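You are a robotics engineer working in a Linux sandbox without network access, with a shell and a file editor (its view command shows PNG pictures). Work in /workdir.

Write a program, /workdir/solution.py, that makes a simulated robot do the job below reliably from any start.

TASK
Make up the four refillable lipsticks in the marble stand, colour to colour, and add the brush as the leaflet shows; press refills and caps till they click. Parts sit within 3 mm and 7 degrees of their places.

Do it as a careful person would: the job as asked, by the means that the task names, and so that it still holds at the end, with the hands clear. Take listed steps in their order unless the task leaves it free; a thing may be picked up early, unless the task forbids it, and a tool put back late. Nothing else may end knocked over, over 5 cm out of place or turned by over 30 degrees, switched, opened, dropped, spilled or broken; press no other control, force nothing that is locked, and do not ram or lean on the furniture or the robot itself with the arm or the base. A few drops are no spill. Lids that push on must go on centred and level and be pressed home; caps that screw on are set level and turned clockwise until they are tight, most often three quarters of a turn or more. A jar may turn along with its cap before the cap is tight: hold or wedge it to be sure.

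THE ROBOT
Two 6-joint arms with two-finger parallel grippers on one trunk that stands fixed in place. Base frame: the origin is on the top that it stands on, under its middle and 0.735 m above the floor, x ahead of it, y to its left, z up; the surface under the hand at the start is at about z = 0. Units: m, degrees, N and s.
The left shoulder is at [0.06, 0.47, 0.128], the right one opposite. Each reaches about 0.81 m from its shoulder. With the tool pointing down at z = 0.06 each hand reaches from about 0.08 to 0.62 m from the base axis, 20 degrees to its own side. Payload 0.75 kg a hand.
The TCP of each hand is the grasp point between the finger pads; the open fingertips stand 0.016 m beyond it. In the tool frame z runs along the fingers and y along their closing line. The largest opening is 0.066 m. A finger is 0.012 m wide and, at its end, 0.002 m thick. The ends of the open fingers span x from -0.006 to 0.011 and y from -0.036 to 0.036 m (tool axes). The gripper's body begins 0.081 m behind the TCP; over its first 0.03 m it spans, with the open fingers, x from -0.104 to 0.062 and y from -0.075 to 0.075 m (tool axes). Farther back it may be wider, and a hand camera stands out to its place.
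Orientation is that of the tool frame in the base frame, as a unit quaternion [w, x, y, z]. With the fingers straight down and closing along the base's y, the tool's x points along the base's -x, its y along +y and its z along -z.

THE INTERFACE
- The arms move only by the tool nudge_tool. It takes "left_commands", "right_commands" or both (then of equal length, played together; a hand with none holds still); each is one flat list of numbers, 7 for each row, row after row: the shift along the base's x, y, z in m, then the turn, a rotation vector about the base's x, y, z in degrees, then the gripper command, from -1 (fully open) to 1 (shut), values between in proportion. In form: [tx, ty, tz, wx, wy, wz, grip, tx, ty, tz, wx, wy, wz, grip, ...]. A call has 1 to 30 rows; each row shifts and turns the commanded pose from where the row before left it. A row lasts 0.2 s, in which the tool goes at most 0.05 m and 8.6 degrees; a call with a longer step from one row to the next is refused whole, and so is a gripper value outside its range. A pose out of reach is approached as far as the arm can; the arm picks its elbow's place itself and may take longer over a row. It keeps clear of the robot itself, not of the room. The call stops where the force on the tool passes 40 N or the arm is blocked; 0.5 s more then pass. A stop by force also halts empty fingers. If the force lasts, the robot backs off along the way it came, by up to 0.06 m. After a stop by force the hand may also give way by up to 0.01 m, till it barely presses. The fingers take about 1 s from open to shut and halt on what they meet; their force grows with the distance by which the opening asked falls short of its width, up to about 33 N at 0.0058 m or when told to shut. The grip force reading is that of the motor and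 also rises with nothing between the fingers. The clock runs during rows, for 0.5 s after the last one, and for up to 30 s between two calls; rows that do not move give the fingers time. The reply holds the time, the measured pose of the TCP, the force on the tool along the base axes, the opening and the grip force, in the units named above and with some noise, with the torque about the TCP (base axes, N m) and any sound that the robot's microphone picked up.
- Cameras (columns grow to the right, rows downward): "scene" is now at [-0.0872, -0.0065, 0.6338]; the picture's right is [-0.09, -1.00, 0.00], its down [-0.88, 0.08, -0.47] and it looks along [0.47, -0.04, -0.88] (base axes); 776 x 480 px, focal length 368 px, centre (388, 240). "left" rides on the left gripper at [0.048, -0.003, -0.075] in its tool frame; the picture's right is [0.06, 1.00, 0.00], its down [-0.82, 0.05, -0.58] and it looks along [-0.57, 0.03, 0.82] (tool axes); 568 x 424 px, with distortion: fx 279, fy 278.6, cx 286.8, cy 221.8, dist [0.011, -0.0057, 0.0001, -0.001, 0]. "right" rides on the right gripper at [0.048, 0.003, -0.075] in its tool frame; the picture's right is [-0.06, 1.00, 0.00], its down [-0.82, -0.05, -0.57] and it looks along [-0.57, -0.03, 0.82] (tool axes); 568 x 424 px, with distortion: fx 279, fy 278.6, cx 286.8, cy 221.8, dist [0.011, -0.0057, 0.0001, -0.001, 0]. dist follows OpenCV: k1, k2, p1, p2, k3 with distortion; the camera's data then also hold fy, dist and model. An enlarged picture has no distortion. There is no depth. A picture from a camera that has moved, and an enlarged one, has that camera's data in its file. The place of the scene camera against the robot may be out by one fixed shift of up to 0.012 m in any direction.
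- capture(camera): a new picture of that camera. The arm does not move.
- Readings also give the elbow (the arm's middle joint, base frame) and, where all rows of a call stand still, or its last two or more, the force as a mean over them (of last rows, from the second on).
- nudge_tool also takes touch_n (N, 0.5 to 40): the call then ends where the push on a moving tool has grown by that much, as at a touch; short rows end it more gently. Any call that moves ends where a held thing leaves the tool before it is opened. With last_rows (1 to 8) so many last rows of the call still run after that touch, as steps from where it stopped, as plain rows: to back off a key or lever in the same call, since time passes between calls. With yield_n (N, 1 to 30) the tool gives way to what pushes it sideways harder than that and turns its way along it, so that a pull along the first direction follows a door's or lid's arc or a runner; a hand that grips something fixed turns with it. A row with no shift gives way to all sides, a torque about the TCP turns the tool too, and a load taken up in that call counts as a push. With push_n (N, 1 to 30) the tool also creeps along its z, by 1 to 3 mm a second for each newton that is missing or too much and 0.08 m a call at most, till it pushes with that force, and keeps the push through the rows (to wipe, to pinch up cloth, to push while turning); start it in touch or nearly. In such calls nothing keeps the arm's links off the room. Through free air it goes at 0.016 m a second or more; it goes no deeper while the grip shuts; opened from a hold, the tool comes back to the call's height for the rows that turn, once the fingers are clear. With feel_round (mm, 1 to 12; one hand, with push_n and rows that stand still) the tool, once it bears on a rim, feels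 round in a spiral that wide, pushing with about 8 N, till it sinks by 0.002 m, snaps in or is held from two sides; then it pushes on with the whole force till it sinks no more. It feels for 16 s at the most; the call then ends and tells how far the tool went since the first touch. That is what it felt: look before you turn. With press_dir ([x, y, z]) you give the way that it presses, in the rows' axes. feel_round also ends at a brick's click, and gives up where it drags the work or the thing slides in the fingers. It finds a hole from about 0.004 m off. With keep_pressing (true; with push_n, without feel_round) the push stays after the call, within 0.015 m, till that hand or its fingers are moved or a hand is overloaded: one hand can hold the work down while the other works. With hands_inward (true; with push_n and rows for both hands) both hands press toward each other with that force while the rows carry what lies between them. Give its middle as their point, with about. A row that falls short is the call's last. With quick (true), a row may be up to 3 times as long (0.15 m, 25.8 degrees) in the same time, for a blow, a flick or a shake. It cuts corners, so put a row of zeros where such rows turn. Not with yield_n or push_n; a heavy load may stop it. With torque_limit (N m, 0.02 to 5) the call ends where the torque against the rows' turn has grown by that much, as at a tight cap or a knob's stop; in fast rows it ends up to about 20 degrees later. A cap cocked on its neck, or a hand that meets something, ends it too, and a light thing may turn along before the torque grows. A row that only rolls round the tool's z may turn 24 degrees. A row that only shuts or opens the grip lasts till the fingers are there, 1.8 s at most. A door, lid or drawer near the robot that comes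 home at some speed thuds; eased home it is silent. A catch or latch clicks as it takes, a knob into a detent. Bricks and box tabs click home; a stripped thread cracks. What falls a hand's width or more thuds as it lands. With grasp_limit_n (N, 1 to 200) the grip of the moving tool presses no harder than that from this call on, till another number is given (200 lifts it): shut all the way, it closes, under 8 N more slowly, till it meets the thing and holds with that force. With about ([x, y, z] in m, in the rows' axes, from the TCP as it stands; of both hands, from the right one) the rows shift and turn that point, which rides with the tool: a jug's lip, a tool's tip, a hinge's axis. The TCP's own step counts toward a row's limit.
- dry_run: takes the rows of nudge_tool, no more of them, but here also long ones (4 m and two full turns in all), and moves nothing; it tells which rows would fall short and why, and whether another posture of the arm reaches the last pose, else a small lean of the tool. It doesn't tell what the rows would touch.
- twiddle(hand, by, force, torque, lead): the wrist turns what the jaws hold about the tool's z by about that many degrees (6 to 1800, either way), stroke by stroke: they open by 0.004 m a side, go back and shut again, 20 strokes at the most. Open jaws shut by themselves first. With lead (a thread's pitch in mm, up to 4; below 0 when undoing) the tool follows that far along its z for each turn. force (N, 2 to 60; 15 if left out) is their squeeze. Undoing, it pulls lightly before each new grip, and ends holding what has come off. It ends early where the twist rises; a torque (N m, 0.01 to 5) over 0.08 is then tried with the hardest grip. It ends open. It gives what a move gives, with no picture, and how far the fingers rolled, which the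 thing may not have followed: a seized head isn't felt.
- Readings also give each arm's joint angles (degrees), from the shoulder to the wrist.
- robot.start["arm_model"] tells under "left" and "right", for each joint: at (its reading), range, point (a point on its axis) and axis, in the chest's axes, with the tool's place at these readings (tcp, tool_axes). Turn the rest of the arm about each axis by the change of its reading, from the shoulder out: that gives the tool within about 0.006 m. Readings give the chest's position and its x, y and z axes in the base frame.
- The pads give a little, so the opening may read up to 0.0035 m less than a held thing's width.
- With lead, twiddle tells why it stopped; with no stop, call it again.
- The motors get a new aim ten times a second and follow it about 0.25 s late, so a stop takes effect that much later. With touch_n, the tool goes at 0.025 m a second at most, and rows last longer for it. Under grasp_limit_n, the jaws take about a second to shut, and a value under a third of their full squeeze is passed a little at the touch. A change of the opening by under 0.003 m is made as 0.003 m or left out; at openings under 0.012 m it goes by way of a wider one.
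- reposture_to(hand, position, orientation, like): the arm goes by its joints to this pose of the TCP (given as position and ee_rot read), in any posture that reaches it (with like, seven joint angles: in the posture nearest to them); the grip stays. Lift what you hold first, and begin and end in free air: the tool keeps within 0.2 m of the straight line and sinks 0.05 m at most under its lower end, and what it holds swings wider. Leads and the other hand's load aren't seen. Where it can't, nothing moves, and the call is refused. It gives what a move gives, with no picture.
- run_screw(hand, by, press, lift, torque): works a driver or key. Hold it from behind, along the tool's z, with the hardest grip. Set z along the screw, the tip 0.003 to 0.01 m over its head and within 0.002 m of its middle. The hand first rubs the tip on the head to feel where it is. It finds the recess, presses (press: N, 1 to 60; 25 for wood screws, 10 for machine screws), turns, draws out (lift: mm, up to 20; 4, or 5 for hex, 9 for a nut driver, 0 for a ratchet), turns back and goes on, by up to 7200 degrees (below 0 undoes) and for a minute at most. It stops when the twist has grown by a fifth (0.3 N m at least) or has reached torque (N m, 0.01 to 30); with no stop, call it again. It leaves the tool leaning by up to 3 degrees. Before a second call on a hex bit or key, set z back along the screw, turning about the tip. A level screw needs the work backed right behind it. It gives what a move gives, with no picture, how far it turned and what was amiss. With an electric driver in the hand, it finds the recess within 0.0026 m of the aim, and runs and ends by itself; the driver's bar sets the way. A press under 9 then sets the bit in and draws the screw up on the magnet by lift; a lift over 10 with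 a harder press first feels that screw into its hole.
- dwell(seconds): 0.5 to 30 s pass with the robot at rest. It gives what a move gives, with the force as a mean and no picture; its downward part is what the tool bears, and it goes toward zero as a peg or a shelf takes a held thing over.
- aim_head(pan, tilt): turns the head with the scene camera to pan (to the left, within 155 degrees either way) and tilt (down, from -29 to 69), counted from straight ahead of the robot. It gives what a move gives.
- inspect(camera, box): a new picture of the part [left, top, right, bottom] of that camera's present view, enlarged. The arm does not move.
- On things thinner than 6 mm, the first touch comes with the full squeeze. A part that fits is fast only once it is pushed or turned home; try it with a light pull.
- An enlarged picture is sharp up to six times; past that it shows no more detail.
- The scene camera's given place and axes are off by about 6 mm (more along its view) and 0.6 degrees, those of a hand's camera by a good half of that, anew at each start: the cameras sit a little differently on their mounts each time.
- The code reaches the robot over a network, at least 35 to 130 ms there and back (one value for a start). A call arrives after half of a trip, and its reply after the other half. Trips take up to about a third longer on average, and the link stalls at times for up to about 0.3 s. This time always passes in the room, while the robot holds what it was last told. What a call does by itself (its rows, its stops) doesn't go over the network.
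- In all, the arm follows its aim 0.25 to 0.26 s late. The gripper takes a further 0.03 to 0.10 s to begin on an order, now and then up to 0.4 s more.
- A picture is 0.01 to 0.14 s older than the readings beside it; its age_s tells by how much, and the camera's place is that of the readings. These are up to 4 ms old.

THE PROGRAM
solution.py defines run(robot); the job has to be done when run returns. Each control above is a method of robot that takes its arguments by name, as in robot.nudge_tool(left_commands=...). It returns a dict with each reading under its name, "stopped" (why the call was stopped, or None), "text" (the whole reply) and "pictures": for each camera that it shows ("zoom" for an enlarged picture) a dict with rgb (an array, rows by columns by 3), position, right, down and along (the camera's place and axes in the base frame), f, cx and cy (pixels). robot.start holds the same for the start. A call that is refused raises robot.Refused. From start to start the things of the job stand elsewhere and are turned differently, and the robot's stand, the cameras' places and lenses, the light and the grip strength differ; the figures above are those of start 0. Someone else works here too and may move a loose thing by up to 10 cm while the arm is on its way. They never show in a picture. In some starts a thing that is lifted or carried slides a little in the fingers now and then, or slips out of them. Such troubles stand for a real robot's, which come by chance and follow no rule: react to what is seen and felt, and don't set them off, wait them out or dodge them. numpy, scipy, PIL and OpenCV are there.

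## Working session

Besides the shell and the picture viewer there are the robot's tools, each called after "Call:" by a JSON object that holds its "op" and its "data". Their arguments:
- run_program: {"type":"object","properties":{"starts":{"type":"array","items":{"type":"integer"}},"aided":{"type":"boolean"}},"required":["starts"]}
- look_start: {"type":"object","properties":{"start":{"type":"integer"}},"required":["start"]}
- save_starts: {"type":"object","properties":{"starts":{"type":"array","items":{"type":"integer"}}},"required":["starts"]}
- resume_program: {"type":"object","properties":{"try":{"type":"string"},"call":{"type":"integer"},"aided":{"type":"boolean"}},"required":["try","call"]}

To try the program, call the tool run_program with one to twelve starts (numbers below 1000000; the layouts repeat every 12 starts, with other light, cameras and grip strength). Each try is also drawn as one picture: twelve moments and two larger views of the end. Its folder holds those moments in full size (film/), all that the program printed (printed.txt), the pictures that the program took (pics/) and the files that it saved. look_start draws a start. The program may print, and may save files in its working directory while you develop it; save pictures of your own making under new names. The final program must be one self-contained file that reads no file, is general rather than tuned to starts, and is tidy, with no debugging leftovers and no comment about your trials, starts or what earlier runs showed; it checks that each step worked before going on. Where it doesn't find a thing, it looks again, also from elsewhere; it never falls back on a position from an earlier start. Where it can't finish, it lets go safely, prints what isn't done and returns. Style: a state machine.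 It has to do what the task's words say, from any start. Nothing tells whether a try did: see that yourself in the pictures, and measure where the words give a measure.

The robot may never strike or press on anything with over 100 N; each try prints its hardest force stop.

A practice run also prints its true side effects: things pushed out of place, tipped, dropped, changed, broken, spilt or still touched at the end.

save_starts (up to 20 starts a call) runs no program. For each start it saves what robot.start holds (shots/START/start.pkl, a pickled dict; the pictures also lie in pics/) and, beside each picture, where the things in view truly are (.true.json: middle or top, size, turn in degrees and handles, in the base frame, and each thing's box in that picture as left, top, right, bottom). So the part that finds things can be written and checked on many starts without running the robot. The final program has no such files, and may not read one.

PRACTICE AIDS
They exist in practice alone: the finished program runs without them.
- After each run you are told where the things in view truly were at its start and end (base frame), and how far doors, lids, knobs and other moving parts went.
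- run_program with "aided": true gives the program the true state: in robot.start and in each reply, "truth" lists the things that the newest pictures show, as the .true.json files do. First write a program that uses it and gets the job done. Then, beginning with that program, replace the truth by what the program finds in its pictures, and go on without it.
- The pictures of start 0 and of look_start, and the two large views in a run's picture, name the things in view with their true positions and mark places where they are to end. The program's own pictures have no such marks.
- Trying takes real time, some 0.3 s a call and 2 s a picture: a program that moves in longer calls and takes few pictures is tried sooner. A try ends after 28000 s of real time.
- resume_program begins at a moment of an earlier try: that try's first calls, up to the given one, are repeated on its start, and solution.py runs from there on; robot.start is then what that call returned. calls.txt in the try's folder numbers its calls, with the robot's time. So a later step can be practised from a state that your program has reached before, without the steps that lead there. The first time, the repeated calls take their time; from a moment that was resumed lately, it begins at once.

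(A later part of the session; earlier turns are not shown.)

```bash
cd /workdir && ls && wc -l src/*.py && cat build.sh && cat src/geom.py src/shapes.py
```

```text
__pycache__
an1.py
an2.py
an3.py
an4.py
an5.py
an6.py
an7.py
an8.py
an9.py
base0.py
build.sh
cal1.py
cal2.py
cal3.py
dev.py
e.py
e2.py
hid.pkl
kin0.py
mont.py
pics
plot.py
runs
shots
show.py
solution.py
src
standfits.pkl
start0
t.py
t2.py
v
vis0.py
  167 src/arm.py
   31 src/devlog.py
  119 src/find.py
   82 src/geom.py
  447 src/job.py
   86 src/plan.py
  187 src/shapes.py
  233 src/vision.py
 1352 total
#!/bin/bash
# dev build: modules + given experiment files
cd /workdir; cat src/geom.py src/shapes.py src/vision.py src/find.py src/arm.py src/plan.py src/job.py "$@" > solution.py; python3 -m py_compile solution.py
import itertools
from collections import namedtuple

import cv2
import numpy as np
from scipy.ndimage import gaussian_filter1d, maximum_filter
from scipy.optimize import least_squares
from scipy.spatial.transform import Rotation

MM = 0.001
DEG = np.pi / 180
X, Y, Z = np.eye(3)


# ---------------------------------------------------------------- geometry

def unit(v):
    v = np.asarray(v, float)
    return v / np.maximum(np.linalg.norm(v, axis=-1, keepdims=True), 1e-12)


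def norm(v):
    return float(np.linalg.norm(v))


def rot(vector):
    return Rotation.from_rotvec(vector).as_matrix()


def rotvec(R):
    return Rotation.from_matrix(R).as_rotvec()


def angle(a, b):
    return float(np.arccos(np.clip(unit(a) @ unit(b), -1, 1)))


def swing(a, b):
    """The least rotation that takes direction a to direction b."""
    axis = np.cross(a, b)
    if norm(axis) < 1e-9:
        axis = np.cross(a, X if abs(unit(a)[0]) < 0.9 else Y)
    return rot(unit(axis) * angle(a, b))


def pose(R, p):
    T = np.eye(4)
    T[:3, :3], T[:3, 3] = R, p
    return T


def shift(p):
    return pose(np.eye(3), p)


def inv(T):
    return pose(T[:3, :3].T, -T[:3, :3].T @ T[:3, 3])


def apply(T, points):
    return np.asarray(points) @ T[:3, :3].T + T[:3, 3]


def nudged(T, step, pivot):
    """T shifted by step[:3] and turned by step[3:] about the pivot."""
    R = rot(step[3:])
    return pose(R, pivot + step[:3] - R @ pivot) @ T


def twist(goal, now):
    """Shift and rotation vector that take pose now to pose goal."""
    return np.r_[goal[:3, 3] - now[:3, 3], rotvec(goal[:3, :3] @ now[:3, :3].T)]


def heading(v):
    return float(np.arctan2(v[1], v[0]))


def wrap(a):
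    return (a + np.pi) % (2 * np.pi) - np.pi


# ---------------------------------------------------------------- what the things look like

COLOURS = ("ruby", "coral", "petal", "plum")
GOLD, BLACK, HAIR, NOTHING, OWN, SHEEN = range(4, 10)         # materials; 0 to 3 are the colours
TINTS = unit([(160, 35, 45), (200, 95, 55), (195, 105, 155), (75, 30, 75), (170, 145, 70), (1, 1, 1),
              (160, 115, 70), (1, 1, 1)])


class Edges:
    """Points on edges with their tangents, and what changes across each: the tint, and the brightness,
    either in a known sense (light) or in any sense (contrast)."""

    def __init__(self, points, tangents, tint=(0, 0, 0), light=0, contrast=0):
        count = len(points)
        self.table = np.c_[points, np.broadcast_to(tangents, (count, 3)), np.broadcast_to(tint, (count, 3)),
                           np.broadcast_to(light, count), np.broadcast_to(contrast, count)]

    @staticmethod
    def join(pieces):
        return np.vstack([piece.table for piece in pieces])


class Turned:
    """A round part. Its outline is given as (radius, height, material of the next stretch), in mm from its foot;
    edges above the height 'exact' are not the same all round and are left out."""

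    def __init__(self, outline, colour=None, exact=np.inf):
        table = np.array(outline, float)
        self.r, self.z, self.exact = table[:, 0] * MM, table[:, 1] * MM, exact * MM
        self.material = np.array([colour if m == OWN else m for m in table[:-1, 2]] + [NOTHING], int)
        self.shown = sorted(set(self.material) - {HAIR, NOTHING})
        self.radius, self.length = self.r.max(), self.z.max()
        self.inward = np.r_[np.diff(self.z) < 0, False]
        self.lacquered = (self.material < GOLD) & (self.r > 10 * MM)
        self.middle = self.length / 2 * Z
        self.box = np.array(list(itertools.product(*[(-self.radius, self.radius)] * 2, (0, self.length))))
        self.hull = np.array([(r * np.cos(a), r * np.sin(a), z) for r, z in zip(self.r, self.z)
                              for a in np.arange(12) * np.pi / 6])

    def cast(self, eye, rays):
        """Where each ray from the eye meets the part (all in the part's frame): the depth, the outline's stretch
        (-1 for none) and how squarely the ray falls on it."""
        d = rays.reshape(-1, 1, 3)
        r0, z0, dr, dz = self.r[:-1], self.z[:-1], np.diff(self.r), np.diff(self.z)
        dz = np.where(np.abs(dz) < 2e-6, 2e-6, dz)
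        slope = dr / dz
        at_eye, rate = r0 + slope * (eye[2] - z0), slope * d[..., 2]
        a = d[..., 0] ** 2 + d[..., 1] ** 2 - rate ** 2
        b = d[..., 0] * eye[0] + d[..., 1] * eye[1] - rate * at_eye
        root = b * b - a * (eye[0] ** 2 + eye[1] ** 2 - at_eye ** 2)
        depth = np.full(a.shape, np.inf)
        for sign in (-1, 1):
            t = (-b + sign * np.sqrt(np.maximum(root, 0))) / np.where(a == 0, 1e-12, a)
            along = (eye[2] + t * d[..., 2] - z0) / dz
            depth = np.where((root >= 0) & (t > 0) & (along >= 0) & (along <= 1), np.minimum(t, depth), depth)
        first, depth, d = depth.argmin(1), depth.min(1), d[:, 0]
        out = unit(eye[:2] + np.minimum(depth, 1e3)[:, None] * d[:, :2])
        square = np.abs((unit(np.c_[out * dz[first, None], -dr[first]]) * unit(d)).sum(1))
        return [v.reshape(rays.shape[:-1]) for v in (depth, np.where(np.isfinite(depth), first, -1), square)]

    def paint(self, eye, rays):
        """The material that each ray sees. Lacquer seen at a glancing angle shows a sheen instead of its colour."""
        _, stretch, square = self.cast(eye, rays)
        return np.where(self.lacquered[stretch] & (square < 0.5), SHEEN, self.material[stretch])

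    def lines(self, eye):
        """Points and tangents on the part's circles and on its flanks as seen from the eye."""
        facing, reach = heading(eye), np.hypot(eye[0], eye[1])
        turn = facing + np.arange(48) * np.pi / 24
        out, side = np.c_[np.cos(turn), np.sin(turn), 0 * turn], np.c_[-np.sin(turn), np.cos(turn), 0 * turn]
        points = [(r * out + z * Z)[::1 if r > 6 * MM else 2] for r, z in zip(self.r, self.z) if r > MM]
        tangents = [side[::48 // len(circle)] for circle in points]
        for r0, r1, z0, z1 in zip(self.r, self.r[1:], self.z, self.z[1:]):
            if z1 - z0 > 2.5 * MM:
                slope = (r1 - r0) / (z1 - z0)
                spread = np.arccos(np.clip((r0 + slope * (eye[2] - z0)) / max(reach, 1e-6), -1, 1))
                share = np.linspace(0, 1, int((z1 - z0) / (1.8 * MM)) + 3)[1:-1, None]
                for a in (facing - spread, facing + spread):
                    out = np.array([np.cos(a), np.sin(a), 0])
                    run = (r1 - r0) * out + (z1 - z0) * Z
                    points.append(r0 * out + z0 * Z + share * run)
                    tangents.append(np.tile(unit(run), (len(share), 1)))
        return np.vstack(points), np.vstack(tangents)

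    def edges(self, eye):
        points, tangents = self.lines(eye)
        rays = points - eye
        across = unit(np.cross(rays, tangents)) * 0.04 * MM
        depth, stretch, square = self.cast(eye, np.array([rays - across, rays + across]))
        (a, b), sheen = self.material[stretch], self.lacquered[stretch] & (square < 0.5)
        crease = (a == b) & (np.abs(square[0] - square[1]) > 0.25) & (sheen[0] != sheen[1])
        mirrored = (self.inward[stretch] & (self.material[stretch] == GOLD) & (square < 0.4)).any(0)
        unhidden = depth.max(0) > 1 - 0.4 * MM / np.linalg.norm(rays, axis=1)
        a, b = np.where(crease & sheen, NOTHING, [a, b])
        outline, dark = (a == NOTHING) | (b == NOTHING), (a == BLACK) * 1.0 - (b == BLACK)
        tint = unit(TINTS[b] - TINTS[a]) * np.where(outline, 0.5, 0.8)[:, None]
        table = Edges(points, tangents, tint, dark, np.where(outline, 0.6, 0.3) * (dark == 0)).table
        self.seen = (a != b) & unhidden & ~mirrored & (points[:, 2] <= self.exact)  #DEV
        return table[(a != b) & unhidden & ~mirrored & (points[:, 2] <= self.exact)]


class Stand:
    """The top of the marble stand: x runs from the ruby socket to the brush's hole, z is up."""

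    height, half_size = 26 * MM, np.array([125, 35]) * MM
    sockets = np.array([(-96, 6, 0), (-46, 6, 0), (4, 6, 0), (54, 6, 0), (100, 6, 0)]) * MM
    labels = sockets[:4] + np.array([0, -30.5, 0.1]) * MM
    label_half, label_round = np.array([18.65, 6.75]) * MM, 4.5 * MM
    bores, chamfer = np.array([12.6] * 4 + [5.6]) * MM, 1.4 * MM
    shown, middle = [0, 1, 2, 3], labels.mean(0)
    box = np.array(list(itertools.product((-120, 78), (-36, -13), (0,)))) * MM

    def paint(self, eye, rays):
        depth = -eye[2] / np.minimum(rays[..., 2], -1e-6)
        spot = eye[:2] + depth[..., None] * rays[..., :2]
        material = np.full(depth.shape, NOTHING)
        for colour, label in enumerate(self.labels):
            beyond = np.maximum(np.abs(spot - label[:2]) - self.label_half + self.label_round, 0)
            material[np.linalg.norm(beyond, axis=-1) < self.label_round] = colour
        return material

    def edges(self, eye):
        pieces = []
        (a, b), r = self.label_half - self.label_round, self.label_round
        along = np.linspace(-a, a, 12)[:, None] * X - (b + r) * Y
        turn = np.array([-65, -40, -15, 0, 0, 15, 40, 65]) * DEG
        corner = np.c_[a + r * np.cos(turn), np.repeat([-b, b], 4) + r * np.sin(turn), 0 * turn]
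        for label, tint in zip(self.labels, TINTS):
            for k in (1, -1):
                pieces.append(Edges(label + k * along, -k * X, -unit(TINTS[NOTHING] - tint), -0.3))
                pieces.append(Edges(label + k * corner, k * np.c_[np.sin(turn), -np.cos(turn), 0 * turn],
                                    -unit(TINTS[NOTHING] - tint), -0.3))
        turn = np.arange(24) * np.pi / 12
        out, side = np.c_[np.cos(turn), np.sin(turn), 0 * turn], np.c_[-np.sin(turn), np.cos(turn), 0 * turn]
        for socket, bore in zip(self.sockets, self.bores):
            pieces.append(Edges(socket + (bore + self.chamfer) * out, side, light=1))
            pieces.append(Edges(socket + bore * out - self.chamfer * Z, side, light=1))
        wood = unit(TINTS[GOLD] - TINTS[NOTHING])
        for k in (1, -1):
            for normal, run, (reach, half) in ((Y, -X, self.half_size[::-1]), (X, Y, self.half_size)):
                if k * normal @ eye < reach:
                    spots = np.arange(4 * MM - half, half - 3 * MM, 4 * MM)[:, None] * run + k * reach * normal
                    pieces.append(Edges(spots, k * run, wood, -0.5))
        return Edges.join(pieces)


class Fingers:
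    """The outlines of the two fingertips in the tool's frame, at a given opening."""

    middle = np.array([3.5, 0, 16]) * MM

    def __init__(self, gap):
        self.gap = gap
        finger = [(x, y + gap / 2 / MM, 16 - s) for s in (0, 8, 16, 26, 40, 60)
                  for x in (-1.5 - 0.36 * s, 3.5 - 0.08 * s, 8.5 + 0.192 * s) for y in (0.1 * s, 1.6 + 0.46 * s)]
        self.wedges = [np.array(finger) * [MM, k * MM, MM] for k in (1, -1)]
        self.hulls = [np.vstack([wedge, np.array([(x, k * (60 + gap / 2 / MM), -44) for x in (-23, 20)]) * MM])
                      for wedge, k in zip(self.wedges, (1, -1))]

    def edges(self, eye=None):
        front, back = np.array([8.5, -0.1, 16]) * MM, np.array([-1.5, -0.1, 16]) * MM
        outer, inner = np.array([0.192, 0.46, -1]), np.array([-0.36, 0.101, -1])
        share = np.linspace(0.05, 1, 16)[:, None]
        points = np.vstack([front + 1.63 * MM * Y + 26 * MM * share * outer,
                            front + share[1:-1] * (back - front), back + 36 * MM * share * inner])
        tangents = np.repeat([-unit(outer), -X, unit(inner)], (16, 14, 16), axis=0)
        return Edges.join(Edges((points + self.gap / 2 * Y) * [1, k, 1], k * tangents * [1, k, 1], light=1)
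                          for k in (1, -1))


OUTLINES = {
    "case": [(0, 0, OWN), (11.6, 0, OWN), (12, 0.4, OWN), (12, 26.4, GOLD), (12, 30, GOLD), (10.7, 30, GOLD),
             (9.35, 28.5, OWN), (9.1, 28, OWN), (9.1, 14, OWN), (0, 14, OWN)],
    "refill": [(0, 0, OWN), (7.3, 0, OWN), (8.5, 1.2, OWN), (8.5, 15.4, GOLD), (8.5, 40.6, GOLD), (7.55, 42.4, OWN),
               (6.4, 42.4, OWN), (6.4, 49, OWN), (3, 55, OWN), (0, 56, OWN)],
    "cap": [(0, 44, OWN), (9, 44, OWN), (9, 1.4, GOLD), (10.5, 0, GOLD), (11.6, 0, GOLD), (12, 0.4, GOLD),
            (12, 3.9, OWN), (12, 46.1, OWN), (11.1, 47, OWN), (7.55, 47.2, GOLD), (6.25, 47.2, OWN), (0, 47.2, OWN)],
    "brush": [(0, 0, BLACK), (3.8, 0, BLACK), (5, 1.2, BLACK), (5, 87.7, GOLD), (4.8, 87.7, GOLD), (3.85, 110, GOLD),
              (2.3, 110, HAIR), (2.75, 116, HAIR), (0.7, 126, HAIR), (0, 126, HAIR)],
}
STAND = Stand()


def shape_of(kind, colour):
    return Turned(OUTLINES[kind], colour, exact={"refill": 42.5, "brush": 110}.get(kind, np.inf))
```

```bash
cd /workdir && cat src/vision.py src/find.py
```

```text
# ---------------------------------------------------------------- pictures

def ramp(x, middle, width):
    return np.clip((x - middle) / width + 0.5, 0, 1)


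def band(x, low, high, width):
    return ramp(x, low, width) * ramp(-x, -high, width)


def tint_of(rgb):
    return 300 * rgb / (np.linalg.norm(rgb, axis=-1, keepdims=True) + 30)


def likeness(table, change, tint):
    """How much changes of colour and of tint (point, place, channel) look like each point's expected edge."""
    return (np.einsum("nmc,nc->nm", tint, table[:, 6:9]) + table[:, 9:10] * change.sum(2) / np.sqrt(3)
            + table[:, 10:11] * np.linalg.norm(change, axis=2))


class View:
    """One picture with its lens. Poses handed to it are in the camera's frame."""

    def __init__(self, picture, white=(1, 1, 1)):
        self.rgb = picture["rgb"]
        self.size = np.array(self.rgb.shape[1::-1])
        self.image = cv2.GaussianBlur(self.rgb / np.float32(white), (0, 0), 0.7)
        self.hidden = np.zeros(self.rgb.shape[:2], np.uint8)
        self.f, self.centre = picture["f"], np.array([picture["cx"], picture["cy"]]) - 0.5
        axes = np.array([picture[k] for k in ("right", "down", "along")]).T
        self.given = pose(Rotation.from_matrix(axes).as_matrix(), picture["position"])
        hue, vivid, value = cv2.split(cv2.cvtColor(self.image / 255, cv2.COLOR_RGB2HSV))
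        hue = (hue + 180) % 360 - 180
        lit = ramp(vivid * value, 0.02, 0.02)
        self.maps = [band(hue, -12, 6, 6) * ramp(vivid, 0.48, 0.16) * lit,
                     band(hue, 6, 28, 6) * ramp(vivid, 0.4, 0.12) * lit,
                     band(hue, -40, -11, 6) * band(vivid, 0.15, 0.75, 0.1) * lit,
                     band(hue, -95, -40, 8) * ramp(vivid, 0.22, 0.14) * lit * ramp(-value, -0.65, 0.2),
                     band(hue, 34, 62, 6) * ramp(vivid, 0.3, 0.12) * lit,
                     ramp(-value, -0.24, 0.1)]

    def project(self, points):
        points = np.asarray(points)
        return points[..., :2] / np.maximum(points[..., 2:], 5 * MM) * self.f + self.centre

    def rays(self, pixels):
        flat = (np.asarray(pixels, float) - self.centre) / self.f
        return np.concatenate([flat, np.ones_like(flat[..., :1])], -1)

    def holds(self, pixels, margin=4):
        return ((pixels > margin) & (pixels < self.size - 1 - margin)).all(-1)

    def normals(self, points, tangents):
        pixels = self.project(points)
        run = unit(self.project(points + 1e-5 * tangents) - pixels)
        return pixels, run[:, ::-1] * [-1, 1]

    def find_edges(self, pixels, normals, table, reach):
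        """Offsets along the normals, and strengths, of the three edges near each point that are most like its own."""
        steps = np.arange(-reach - 3, reach + 3.01, 0.5)
        line = pixels[:, None] + steps[:, None] * normals[:, None]
        aside = normals[:, None, ::-1] * [-1.3, 1.3]
        profile = sum(cv2.remap(self.image, np.float32(line + k * aside), None, cv2.INTER_LINEAR,
                                borderMode=cv2.BORDER_REPLICATE) for k in (-1, 0, 1)) / 3
        change, tint = (2 * gaussian_filter1d(p, 1.4, axis=1, order=1) for p in (profile, tint_of(profile)))
        strength, slope = gaussian_filter1d(likeness(table, change, tint), 1, axis=1)[:, 1:-1], np.linalg.norm(change, axis=2)
        before, here, after = slope[:, :-2], slope[:, 1:-1], slope[:, 2:]
        peaks = strength * ((here > before) & (here >= after) & (strength > 1) & (np.abs(steps[1:-1]) <= reach))
        best = np.argsort(-peaks, axis=1)[:, :3]
        before, here, after, peaks = (np.take_along_axis(a, best, 1) for a in (before, here, after, peaks))
        return steps[1:-1][best] + 0.25 * (before - after) / np.minimum(before - 2 * here + after, -1e-3), peaks

    def paint(self, shape, T, pixels):
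        back = inv(T)
        return shape.paint(back[:3, 3], self.rays(pixels) @ back[:3, :3].T)

    def match(self, shape, T, radius):
        """Slide the shape's colours over the picture by up to radius (m). Returns their best overlap and that pose."""
        middle = apply(T, shape.middle)
        if middle[2] < 20 * MM:
            return 0.0, T
        per_mm = self.f * MM / middle[2]
        step = max(1, round(0.9 * per_mm))
        rim, reach = int(np.ceil(2.5 * per_mm / step)), int(np.ceil(radius / MM * per_mm / step))
        corners, cells = self.project(apply(T, shape.box)) / step, self.size // step
        low = np.maximum(corners.min(0).astype(int) - rim, -reach)
        high = np.minimum(corners.max(0).astype(int) + rim + 2, cells + reach)
        if (high - low).min() < 3:
            return 0.0, T
        grid = np.stack(np.meshgrid(*map(np.arange, low, high)), -1)
        painted = self.paint(shape, T, (grid + 0.5) * step - 0.5)
        around = cv2.dilate(np.float32(painted != NOTHING), np.ones((2 * rim + 1, 2 * rim + 1))) * (painted != SHEEN)
        start, stop = np.clip(low - reach, 0, cells), np.clip(high + reach, 0, cells)
        if (stop - start).min() < 1:
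            return 0.0, T
        pad = list(zip(start - low + reach, high + reach - stop))[::-1]
        overlap, total, weights = 0, 1e-3, [np.float32(painted == m) for m in shape.shown]
        for material, wanted in zip(shape.shown, weights):
            cut = self.maps[material][start[1] * step:stop[1] * step, start[0] * step:stop[0] * step]
            seen = np.pad(cv2.resize(cut, tuple(stop - start), interpolation=cv2.INTER_AREA), pad)
            share = 1 / np.sqrt(wanted.sum() + 0.05 * around.sum() + 1)
            overlap += 2 * share * cv2.matchTemplate(seen, wanted, cv2.TM_CCORR)
            total += share * (cv2.matchTemplate(seen, around, cv2.TM_CCORR) + wanted.sum())
        _, score, _, best = cv2.minMaxLoc(overlap / total)
        return score, shift(np.r_[(np.array(best) - reach) * step * middle[2] / self.f, 0]) @ T

    def purity(self, shape, T):
        """How much of the colour seen where the shape should be coloured is the right one."""
        corners = self.project(apply(T, shape.box))
        low, high = np.clip([corners.min(0), corners.max(0)], 0, self.size - 1).astype(int)
        columns, rows = (v.ravel() for v in np.meshgrid(*(np.arange(a, b + 1, 3) for a, b in zip(low, high))))
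        painted = self.paint(shape, T, np.c_[columns, rows])
        seen = np.array([layer[rows, columns] for layer in self.maps[:GOLD]]) * (painted < GOLD)
        return float(((seen * (painted == np.arange(GOLD)[:, None])).sum() + 2) / (seen.sum() + 2))

    def hide(self, bodies):
        """From now on ignore edges behind these convex bodies, each given by its points."""
        self.hidden = np.zeros_like(self.hidden)
        for points in bodies:
            if points[:, 2].max() > 10 * MM:
                hull = cv2.convexHull(np.int32(np.clip(self.project(points), -5000, 5000)))
                cv2.fillConvexPoly(self.hidden, hull, 1)
                cv2.polylines(self.hidden, [hull], True, 1, 7)

    def shows(self, points):
        pixels = self.project(points)
        columns, rows = np.clip(pixels, 0, self.size - 1).astype(int).T
        return self.holds(pixels) & (points[:, 2] > 20 * MM) & (self.hidden[rows, columns] == 0)

    def search(self, shape, guesses, radius):
        """The best match over several guesses at the pose."""
        _, T = max((self.match(shape, T, radius) for T in guesses), key=lambda found: found[0])
        return self.match(shape, T, min(radius, 5 * MM))

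    def snap(self, shape, T, across, along):
        """Try all shifts up to these distances across and along the line of sight; the three that fit the edges best."""
        table, middle = shape.edges(inv(T)[:3, 3]), apply(T, shape.middle)
        table = table[self.shows(apply(T, table[:, :3]))]
        points = apply(T, table[:, :3])
        if len(points) < 20 or middle[2] < 20 * MM:
            return [T]
        normals = self.normals(points, table[:, 3:6] @ T[:3, :3].T)[1][:, None]
        cell = max(0.6 * MM, 1.2 * middle[2] / self.f)
        blur = 0.6 * cell * self.f / middle[2]
        grid = np.array(np.meshgrid(*(np.arange(-round(r / d), round(r / d) + 1) * d for r, d in
                                      ((across, cell), (across, cell), (along, 4 * cell))), indexing="ij"))
        shifts = grid.reshape(3, -1).T @ np.array([X, Y, unit(middle)])
        pixels, image = self.project(points[:, None] + shifts), cv2.GaussianBlur(self.image, (0, 0), blur)
        a, b = ([cv2.remap(layer, np.float32(pixels + k * blur * normals), None, cv2.INTER_LINEAR,
                           borderMode=cv2.BORDER_REPLICATE) for layer in (image, tint_of(image))] for k in (-1, 1))
        strength = likeness(table, b[0] - a[0], b[1] - a[1])
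        score = (strength / (np.abs(strength) + 25)).sum(0).reshape(grid.shape[1:])
        peaks = (score * (score == maximum_filter(score, 3))).ravel()
        return [shift(shifts[k]) @ T for k in np.argsort(-peaks)[:3]]

    def locate(self, shape, T, across, along, trust, prior=None):
        """The shape's exact pose near T, and the share of its edges that are seen there."""
        scale, prior = self.f * MM / max(apply(T, shape.middle)[2], 30 * MM), T if prior is None else prior
        reaches = np.array([1.2, 0.8, 0.5, 0.25]) * scale + 2
        return max((self.fit(shape, start, reaches, trust, prior)
                    for start in self.snap(shape, T, across, along)), key=lambda found: found[1])

    def fit(self, shape, T, reaches, trust, prior=None):
        """Draw the shape's edges onto those of the picture, looking less far (reaches, pixels) in each round.

        trust (6 x 6) holds the pose to the prior, as a shift of the shape's middle and a turn about it.
        Returns the pose and the share of edges that fit."""
        prior, share = T if prior is None else prior, 0.0
        for reach in reaches:
            table = shape.edges(inv(T)[:3, 3])
            points, pivot = apply(T, table[:, :3]), apply(T, shape.middle)
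            pixels, normals = self.normals(points, table[:, 3:6] @ T[:3, :3].T)
            use = self.shows(points)
            if use.sum() < 20:
                return T, 0.0
            table, points, pixels, normals = table[use], points[use], pixels[use], normals[use]
            offsets, strength = self.find_edges(pixels, normals, table, reach)
            pull = np.c_[normals, -(normals * (pixels - self.centre)).sum(1) / self.f] * self.f / points[:, 2:]
            J = np.c_[pull, np.cross(points - pivot, pull)]
            merit = strength / (strength + 5) * np.sqrt(strength / (strength.max(1, keepdims=True) + 1e-6))
            drift = np.r_[pivot - apply(prior, shape.middle), twist(T, prior)[3:]]
            step = np.zeros(6)
            for spread in np.geomspace(0.6 * reach, max(0.55, 0.15 * reach), 7):
                likely = merit * np.exp(-0.5 * ((offsets - (J @ step)[:, None]) / spread) ** 2)
                likely /= likely.sum(1, keepdims=True) + 0.15
                weight = 0.25 / spread ** 2
                step = np.linalg.solve(weight * (J.T * likely.sum(1)) @ J + trust,
                                       weight * J.T @ (likely * offsets).sum(1) - trust @ drift)
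            T, share = nudged(T, step, pivot), float(np.mean(likely.sum(1) > 0.4))
            self.trace = pixels + normals * (J @ step)[:, None], likely.sum(1)  #DEV
        return T, share


def trust(position, turn, frame=np.eye(3)):
    """Weights for a pose known to within these shifts (mm) and turns (degrees) along the frame's axes."""
    weights = np.zeros((6, 6))
    weights[:3, :3] = frame / (np.ones(3) * position * MM) ** 2 @ frame.T
    weights[3:, 3:] = frame / (np.ones(3) * turn * DEG) ** 2 @ frame.T
    return weights


def find_fingers(view, tool, gap):
    """The tool's pose in its camera's frame, from the fingertips in the picture."""
    fingers = Fingers(gap)
    table = fingers.edges()
    bright = cv2.GaussianBlur(np.log(view.image.mean(2) + 15), (0, 0), 2)
    shifts = np.array(list(itertools.product(np.arange(-12, 12.1, 0.8), np.arange(-12, 12.1, 0.8),
                                             np.arange(-14, 14.1, 2)))) * MM
    points = apply(tool, table[::2, :3])
    normals = view.normals(points, table[::2, 3:6] @ tool[:3, :3].T)[1]
    pixels = np.float32(view.project(points + shifts[:, None]))
    outside, inside = (cv2.remap(bright, pixels + np.float32(k * normals), None, cv2.INTER_LINEAR,
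                                 borderMode=cv2.BORDER_REPLICATE) for k in (4, -4))
    start = shift(shifts[np.clip(outside - inside, -0.6, 0.6).sum(1).argmax()]) @ tool
    return view.fit(fingers, start, (7, 4, 2.5), trust(10, 0.3), prior=tool)


def find_stand(view, T, radius):
    """The stand near pose T, by its edges or, if they don't fit within a centimetre, by its labels within the radius.
    Returns its pose and how well it fits, from 0 to 1."""
    middle, weights = apply(T, STAND.middle), trust(30, 5)
    reaches = np.array([2.5, 1.5, 0.8, 0.3, 0]) * view.f * MM / max(middle[2], 80 * MM) + 2

    def fitted(start):
        found, share = view.fit(STAND, start, reaches, weights)
        return found, share * view.purity(STAND, found)

    best = max(map(fitted, [T] + view.snap(STAND, T, 8 * MM, 6 * MM)), key=lambda found: found[1])
    if best[1] < 0.6:
        guesses = [nudged(T, np.r_[depth * radius * unit(middle), spin * DEG * T[:3, 2]], middle)
                   for spin in (-7, -3.5, 0, 3.5, 7) for depth in (-0.5, -0.25, 0, 0.25, 0.5)]
        best = max(best, fitted(view.search(STAND, guesses, radius)[1]), key=lambda found: found[1])
    return best


# ---------------------------------------------------------------- finding things on the table

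def stitch(tiles):
    """One picture from enlarged parts of the same view."""
    spots = np.array([[tiles[0][key] - tile[key] for key in ("cx", "cy")] for tile in tiles])
    width, height = (spots.max(0) + tiles[0]["rgb"].shape[1::-1]).astype(int) - 1
    rgb = np.zeros((height, width, 3), np.uint8)
    for tile, spot in zip(tiles, spots):
        cv2.warpAffine(tile["rgb"], np.c_[np.eye(2), spot], (width, height), rgb, borderMode=cv2.BORDER_TRANSPARENT)
    return dict(tiles[0], rgb=rgb)


def at_height(camera, point, height):
    """Where the line of sight through the point meets this height."""
    eye = camera[:3, 3]
    return eye + (point - eye) * (height - eye[2]) / min(point[2] - eye[2], -1e-3)


def blobs(view, camera, material, height, least):
    """Places at this height behind the patches of a material that cover the least area (square mm), largest first."""
    mask = cv2.morphologyEx(np.uint8(view.maps[material] > 0.5), cv2.MORPH_CLOSE, np.ones((5, 5), np.uint8))
    _, _, stats, middles = cv2.connectedComponentsWithStats(mask)
    found = []
    for area, pixel in zip(stats[1:, cv2.CC_STAT_AREA], middles[1:]):
        place = at_height(camera, apply(camera, view.rays(pixel)), height)
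        size = area * (apply(inv(camera), place)[2] / view.f / MM) ** 2
        if least < size < 3000 and on_table(place):
            found.append((size, place))
    return [place for _, place in sorted(found, key=lambda blob: -blob[0])]


def on_table(place):
    return -0.13 < place[0] < 0.55 and abs(place[1]) < 0.5


def spot_stand(view, camera):
    """The stand anywhere in the picture, from pairs of its labels: its pose, or None."""
    spots = [blobs(view, camera, colour, STAND.height, 100) for colour in range(4)]
    guesses = []
    for i, j in itertools.combinations(range(4), 2):
        for a, b in itertools.product(spots[i], spots[j]):
            if abs(norm(b - a) / norm(STAND.labels[j] - STAND.labels[i]) - 1) < 0.12:
                R = rot(Z * heading(b - a))
                guesses.append(inv(camera) @ pose(R, a - R @ STAND.labels[i]))
    if not guesses:
        return None
    T, share = find_stand(view, view.search(STAND, guesses, 5 * MM)[1], 10 * MM)
    return camera @ T if share > 0.35 else None


def marble_white(view, T):
    """The colour that the camera gives to white, from the stand's top (T: its pose in the camera's frame)."""
    spots = np.array(list(itertools.product(np.arange(-120, 121, 4), np.arange(-14, 32, 4), (0,)))) * MM
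    pixels = view.project(apply(T, spots))
    columns, rows = pixels[view.holds(pixels)].astype(int).T
    colours = view.rgb[rows, columns].astype(float)
    colours = colours[colours.min(1) >= np.percentile(colours.min(1), 60)]
    return np.median(colours / (colours.mean(1, keepdims=True) + 1e-6), axis=0)


def spot_easel(view, camera):
    """The foot of the leaflet's board, a white strip with bare table before it and at its ends; x runs backward."""
    cell = 4 * MM
    plan = np.stack(np.meshgrid(np.arange(0.1, 0.6, cell), np.arange(-0.55, 0.55, cell), 0), -1)[:, :, 0]
    blue = cv2.remap(cv2.GaussianBlur(view.image[..., 2] / (view.image.sum(2) + 1), (0, 0), 2),
                     np.float32(view.project(apply(inv(camera), plan))), None, cv2.INTER_LINEAR)
    white = ramp(blue, 0.32, 0.012)
    offsets = np.stack(np.meshgrid(*[np.arange(-64, 65) * cell] * 2), -1)
    best = (0.3, None)
    for turn in np.arange(-40, 41, 2) * DEG:
        back, side = (offsets @ rot(Z * turn)[:2, :2]).transpose(2, 0, 1)
        strip, before = np.abs(back - 0.01) < 0.01, np.abs(back + 0.01) < 0.01
        zones = [(strip & piece, before & piece) for piece in (np.abs(side - s) < 0.07 for s in (-0.14, 0, 0.14))]
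        zones += [(strip & (np.abs(side - s * 0.19) < 0.02), strip & (np.abs(side - s * 0.23) < 0.02)) for s in (1, -1)]
        contrasts = [cv2.filter2D(white, -1, np.float32(a / a.sum() - b / b.sum())) for a, b in zones]
        _, score, _, (i, j) = cv2.minMaxLoc((np.min(contrasts, 0) + np.mean(contrasts, 0)) / 2)
        best = max(best, (score, pose(rot(Z * turn), plan[j, i])), key=lambda found: found[0])
    return best[1]


def attitudes(shape):
    """The ways in which a part can rest on the table, as poses with its middle over the origin."""
    steps = 12 if shape.length < 0.1 else 36
    turns = [rot(Z * turn) @ rot(Y * np.pi / 2) for turn in np.arange(steps) * 2 * np.pi / steps]
    turns += [np.eye(3), rot(X * np.pi)] if shape.length < 0.1 else []
    return [pose(R, (shape.radius if abs(R[2, 2]) < 0.5 else shape.length / 2) * Z - R @ shape.middle) for R in turns]


def refine(view, camera, shape, P, rise, turn):
    """Fit a resting part near pose P, whose height and heading are good to rise (mm) and turn (degrees).
    Returns how well it fits, from 0 to 1, and its pose."""
    back = inv(camera)
    weights = trust([10, 10, rise], [1.5, 1.5, turn], back[:3, :3])
    T, share = view.locate(shape, back @ P, 3 * MM, 2 * rise * MM, weights)
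    return float(np.sqrt(share * view.match(shape, T, MM)[0] * view.purity(shape, T))), camera @ T


def sight(view, camera, shape, place, floor, radius, ways=None, rise=1):
    """The likeliest of the ways in which the part may rest, at the floor's height and within the radius of a place."""
    guesses = []
    for A in ways or attitudes(shape):
        height = floor + apply(A, shape.middle)[2]
        score, T = view.match(shape, inv(camera) @ shift(at_height(camera, place, height) + (floor - height) * Z) @ A, radius)
        middle = apply(camera @ T, shape.middle)
        guesses.append((score + 0.05 * (A[2, 2] > 0.5), shift(at_height(camera, middle, height) - middle) @ camera @ T))
    guesses.sort(key=lambda guess: -guess[0])
    return max((refine(view, camera, shape, P, rise, 12) if score > 0.3 else (0, P) for score, P in guesses[:3]),
               key=lambda found: found[0])


def spots_of(view, camera, material, free):
    """Free places, at least 20 mm apart, where the material shows."""
    places = []
    for place in blobs(view, camera, material, 20 * MM, 20):
        if free(place) and all(norm(place - other) > 20 * MM for other in places):
            places.append(place)
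    return places
```

```bash
cd /workdir && cat src/arm.py src/plan.py
```

```text
# ---------------------------------------------------------------- arms

class Chain:
    """The kinematics of one arm."""

    def __init__(self, model, chest):
        self.used = [i for i, (low, high) in enumerate(model["range"]) if high > low]
        self.zero, self.limits = (np.radians(model[key])[self.used] for key in ("at", "range"))
        self.points, self.axes = np.array(model["point"])[self.used] + chest, unit(model["axis"])[self.used]
        self.tool = pose(Rotation.from_matrix(np.transpose(model["tool_axes"])).as_matrix(), model["tcp"] + chest)

    def forward(self, q):
        """The tool's pose, its Jacobian and the joints' places."""
        T, points, axes = np.eye(4), [], []
        for R, point, axis in zip(rot(self.axes * (q - self.zero)[:, None]), self.points, self.axes):
            points.append(apply(T, point))
            axes.append(T[:3, :3] @ axis)
            T = T @ pose(R, point - R @ point)
        T, points, axes = T @ self.tool, np.array(points), np.array(axes)
        return T, np.c_[np.cross(axes, T[:3, 3] - points), axes].T, points

    def solve(self, goal, q):
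        """The joint angles near q that come closest to the goal."""
        for _ in range(40):
            T, J, _ = self.forward(q)
            error = twist(goal, T)
            if np.abs(error).max() < 1e-6:
                break
            step = np.linalg.solve(J.T @ J + 1e-6 * np.eye(6), J.T @ error)
            q = q + step * min(1, 0.4 / np.abs(step).max())
        return q

    def posture(self, goal):
        """The elbow-up, unflipped posture for the goal, and how far it is from any joint's limit."""
        q = self.zero.copy()
        q[0] += self.axes[0, 2] * wrap(heading(goal[:3, 3] - self.points[0]) - heading(self.tool[:3, 3] - self.points[0]))
        q[1:5] = np.radians([15, 90, 0, 75])
        T = self.forward(q)[0]
        upright = swing(goal[:3, 2], T[:3, 2]) @ goal[:3, :3]
        q[5] += rotvec(upright @ T[:3, :3].T) @ T[:3, 2] * np.sign(self.axes[5] @ self.tool[:3, 2])
        q = wrap(self.solve(goal, q))
        if np.abs(twist(goal, self.forward(q)[0])).max() > 1e-3:
            return q, -np.pi
        return q, min((q - self.limits[:, 0]).min(), (self.limits[:, 1] - q).min(), q[4] - 10 * DEG)


class Hand:
    """One arm with its gripper and camera. Poses are true ones: the readings with their measured error taken off."""

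    widest = 66 * MM
    ignored = np.array([0.06, 0.1, 0.1, 0.08, 0.08, 0.5]) * DEG

    def __init__(self, robot, name):
        self.robot, self.name = robot, name
        self.chain = Chain(robot.start["arm_model"][name], np.array(robot.start["chest position"]))
        self.offset, self.skew = np.zeros(3), np.eye(3)
        self.friction = np.array([0.62, 1.35, 0.85, 0.2, 0.1, 0.35]) * DEG
        self.way, self.grip, self.white = np.zeros(6), -1.0, np.ones(3)
        self.calibrated = self.clicked = False
        self.read(robot.start)
        self.lens = View(robot.start["pictures"][name])
        self.mount = inv(self.lens.given) @ self.reading

    def read(self, reply):
        w, x, y, z = reply[self.name + "_ee_rot"]
        self.reading = pose(Rotation.from_quat([x, y, z, w]).as_matrix(), reply[self.name + "_position"])
        self.q = self.chain.solve(self.reading, np.radians(reply[self.name + "_joint angles"])[self.chain.used])
        self.gap, self.force = reply[self.name + "_finger_gap"], np.array(reply[self.name + "_force"])
        self.clicked |= any(line.startswith("heard") and ("snap" in line or "click" in line)
                            for line in reply["text"].splitlines())
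        self.reply = reply

    @property
    def tool(self):
        return self.as_true(self.reading)

    @property
    def camera(self):
        return self.tool @ inv(self.mount)

    def locate(self, camera):
        """Correct the readings so that the hand's camera has this pose."""
        tool = camera @ self.mount
        self.offset, self.skew = tool[:3, 3] - self.reading[:3, 3], tool[:3, :3] @ self.reading[:3, :3].T

    def as_true(self, T):
        return pose(self.skew @ T[:3, :3], T[:3, 3] + self.offset)

    def as_read(self, T):
        return pose(self.skew.T @ T[:3, :3], T[:3, 3] - self.offset)

    def look(self, box=(0, 0, 568, 424)):
        self.view = View(self.robot.inspect(camera=self.name, box=list(box))["pictures"]["zoom"], self.white)
        return self.view

    def play(self, steps, rests=2, **options):
        """Send rows of shifts and turns, then rest. Returns why the arm stopped early, if it did."""
        rows = [[*step[:3], *step[3:] / DEG, self.grip] for step in [*steps, *np.zeros((rests, 6))]]
        for first in range(0, len(rows), 30):
            numbers = [float(v) for row in rows[first:first + 30] for v in row]
            self.read(self.robot.nudge_tool(**{self.name + "_commands": numbers}, **options))
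            if self.reply["stopped"]:
                return self.reply["stopped"]
        return None

    def slack(self, q):
        """How far each joint's command must change before the joint turns round; the shoulder's grows with reach."""
        reach = norm((self.chain.forward(q)[0][:3, 3] - self.chain.points[0])[:2])
        return self.friction * [1, np.clip(reach / 0.47, 0.5, 1.3), 1, 1, 1, 1]

    def follow(self, postures, **options):
        """Run through the postures, taking up the friction's slack wherever a joint turns round."""
        slack, last = self.slack(postures[-1]), self.q
        aims = [self.chain.forward(last + self.way * slack / 2)[0]]
        for q in postures:
            moves = np.abs(q - last) > self.ignored * (self.way * (q - last) <= 0)
            self.way, last = np.where(moves, np.sign(q - last), self.way), np.where(moves, q, last)
            aims.append(self.chain.forward(last + self.way * slack / 2)[0])
        steps = []
        for step in map(twist, aims[1:], aims):
            count = int(max(norm(step[:3]) / 0.048, norm(step[3:]) / (8.3 * DEG))) + 1
            steps += [step / count] * count
        return self.play(steps, **options)

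    def path(self, goal, stride=0.03, bow=np.zeros(3)):
        """Postures that take the TCP to the goal along a straight line, or along one bowed out by this much."""
        goal, start, q = self.as_read(goal), self.reading, self.q
        change = twist(goal, start)
        near = norm(change[3:]) < 0.3 and norm(change[:3]) < 0.1
        end = self.chain.solve(goal, q) if near else self.chain.posture(goal)[0]
        count = int(max((norm(change[:3]) + 2 * norm(bow)) / stride, np.abs(end - q).max() / (7 * DEG))) + 1
        postures = []
        for share in np.arange(1, count + 1) / count:
            between = q + share * (end - q)
            place = start[:3, 3] + share * change[:3] + 4 * share * (1 - share) * bow
            postures.append(self.chain.solve(pose(self.chain.forward(between)[0][:3, :3], place), between))
        return postures

    def move(self, goal, stride=0.03, **options):
        return self.follow(self.path(goal, stride), **options)

    def settle(self, goal, within, point=np.zeros(3), tries=6):
        """Correct the pose till the given point of the tool is within this distance of its place."""
        for _ in range(tries):
            miss = apply(goal, point) - apply(self.tool, point)
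            self.log.append(np.r_[miss / MM, twist(goal, self.tool)[3:] / DEG])  #DEV
            if norm(miss * [1, 1, 0.6]) < within and angle(goal[:3, 2], self.tool[:3, 2]) < DEG:
                return True
            before, way = self.q, self.way
            wanted = self.chain.solve(self.as_read(goal), before)
            if self.follow([wanted], rests=1):
                return False
            turned = (self.way * way < 0) & (np.abs(wanted - before) < 1.5 * DEG)
            short = np.clip((wanted - self.q) * self.way, -0.3 * DEG, 0.3 * DEG)
            self.friction[:3] = np.clip(self.friction + 0.4 * short * turned, 0.3 * DEG, 2 * DEG)[:3]
        return False
    log = []  #DEV

    def open(self, gap):
        self.grip = float(np.clip(1 - 2 * gap / self.widest, -1, 1))
        self.play([], rests=3)

    def shut(self, **options):
        self.grip = 1.0
        self.play([], rests=3, **options)


# ---------------------------------------------------------------- parts, and room for the hands

DOWN = np.diag([-1.0, 1.0, -1.0])
FLOOR = 4 * MM                                                # the trays' floor
FAR, NEAR = shift(-62 * MM * Z), shift(-32 * MM * Z)          # from a grasp to where the part is looked at
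Kind = namedtuple("Kind", "grip lying_grip mouths home clicks")
KINDS = {                                                     # grips from the foot; mouths and home over the stand's top
    "case": Kind(33 * MM, 22 * MM, (0,), -12 * MM, False),
    "refill": Kind(41 * MM, 33 * MM, (18 * MM,), 2 * MM, True),
    "cap": Kind(38 * MM, 30 * MM, (58 * MM, 45 * MM), 18 * MM, True),
    "brush": Kind(48 * MM, 48 * MM, (0,), -20 * MM, False),
}
GRIPPER = np.array([*itertools.product((-22, 22), range(-75, 76, 25), (-81, -111)),
                    *itertools.product((-104, -80, -52), (-25, 0, 25), (-81, -111)),
                    *itertools.product((42, 60), (-22, 0, 22), (-72, -111))]) * MM


class Part:
    def __init__(self, kind, socket, below=None):
        self.kind, self.socket, self.below = KINDS[kind], socket, below
        self.name = kind if kind == "brush" else f"{COLOURS[socket]} {kind}"
        self.shape = shape_of(kind, socket)
        self.marker = GOLD if kind == "brush" else socket     # the material that it is looked for by
        self.pose = None                                      # where it rests, while that is known
        self.seated, self.done, self.tries = False, False, 0

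    @property
    def middle(self):
        return apply(self.pose, self.shape.middle)

    @property
    def lying(self):
        return abs(self.pose[2, 2]) < 0.7

    def place(self, stand, height=None):
        """Its pose on its socket's axis: at home, or with its foot at this height."""
        return stand @ shift(STAND.sockets[self.socket] + (self.kind.home if height is None else height) * Z)

    def ways(self):
        """Its present attitude, with some doubt about its heading if it lies."""
        level = shift(-self.middle * [1, 1, 0]) @ self.pose
        return [pose(rot(Z * turn * DEG), 0) @ level for turn in ((0, -4, 4, -8, 8) if self.lying else (0,))]

    def grips(self):
        """For each lean of the hand about its closing line: its cost, and the tool's poses in the part's frame."""
        if self.lying:
            leans, spins, height, bite = (43,), (0, 180), self.kind.lying_grip, np.array([3.5, 0, 8]) * MM
        else:
            leans, spins, height, bite = (0, -7, 7, -14, 14), range(0, 360, 20), self.kind.grip, 2 * MM * X
        for lean in leans:
            turns = [rot(Z * spin * DEG) @ DOWN @ rot(Y * lean * DEG) for spin in spins]
            yield (lean / 30) ** 2, [pose(R, height * Z - R @ bite) for R in turns]


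class Solid:
    """A block that stands on the origin of its frame, with rounded upright edges; a cylinder if it has no sides."""

    def __init__(self, T, height, rounding=0.0, half=(0, 0)):
        self.back, self.height, self.rounding, self.half = inv(T), height, rounding, half

    def distance(self, points):
        p = apply(self.back, points)
        side = np.linalg.norm(np.maximum(np.abs(p[..., :2]) - self.half, 0), axis=-1) - self.rounding
        up = np.maximum(-p[..., 2], p[..., 2] - self.height)
        return np.hypot(np.maximum(side, 0), np.maximum(up, 0)) + np.minimum(np.maximum(side, up), 0)


def shortfall(value, worst, fine):
    """A cost that grows from 0 at the fine value to 1 at the worst, and steeply beyond."""
    lack = max(fine - value, 0) / (fine - worst)
    return lack ** 2 + 20 * max(lack - 1, 0)


def crowding(T, gap, solids):
    """The cost of having the hand at this pose among the solids."""
    fingers, body = apply(T, np.vstack(Fingers(gap).wedges)), apply(T, GRIPPER)
    return sum(shortfall(solid.distance(fingers).min(), MM, 10 * MM)
               + shortfall(solid.distance(body).min(), 8 * MM, 30 * MM) for solid in solids)


def strain(hand, T):
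    """The cost of reaching this pose: joints near their limits, or an elbow too straight to be steered finely."""
    q, margin = hand.chain.posture(hand.as_read(T))
    return shortfall(margin, 5 * DEG, 25 * DEG) + shortfall(q[2], 38 * DEG, 62 * DEG) + (q[5] / 6) ** 2
```

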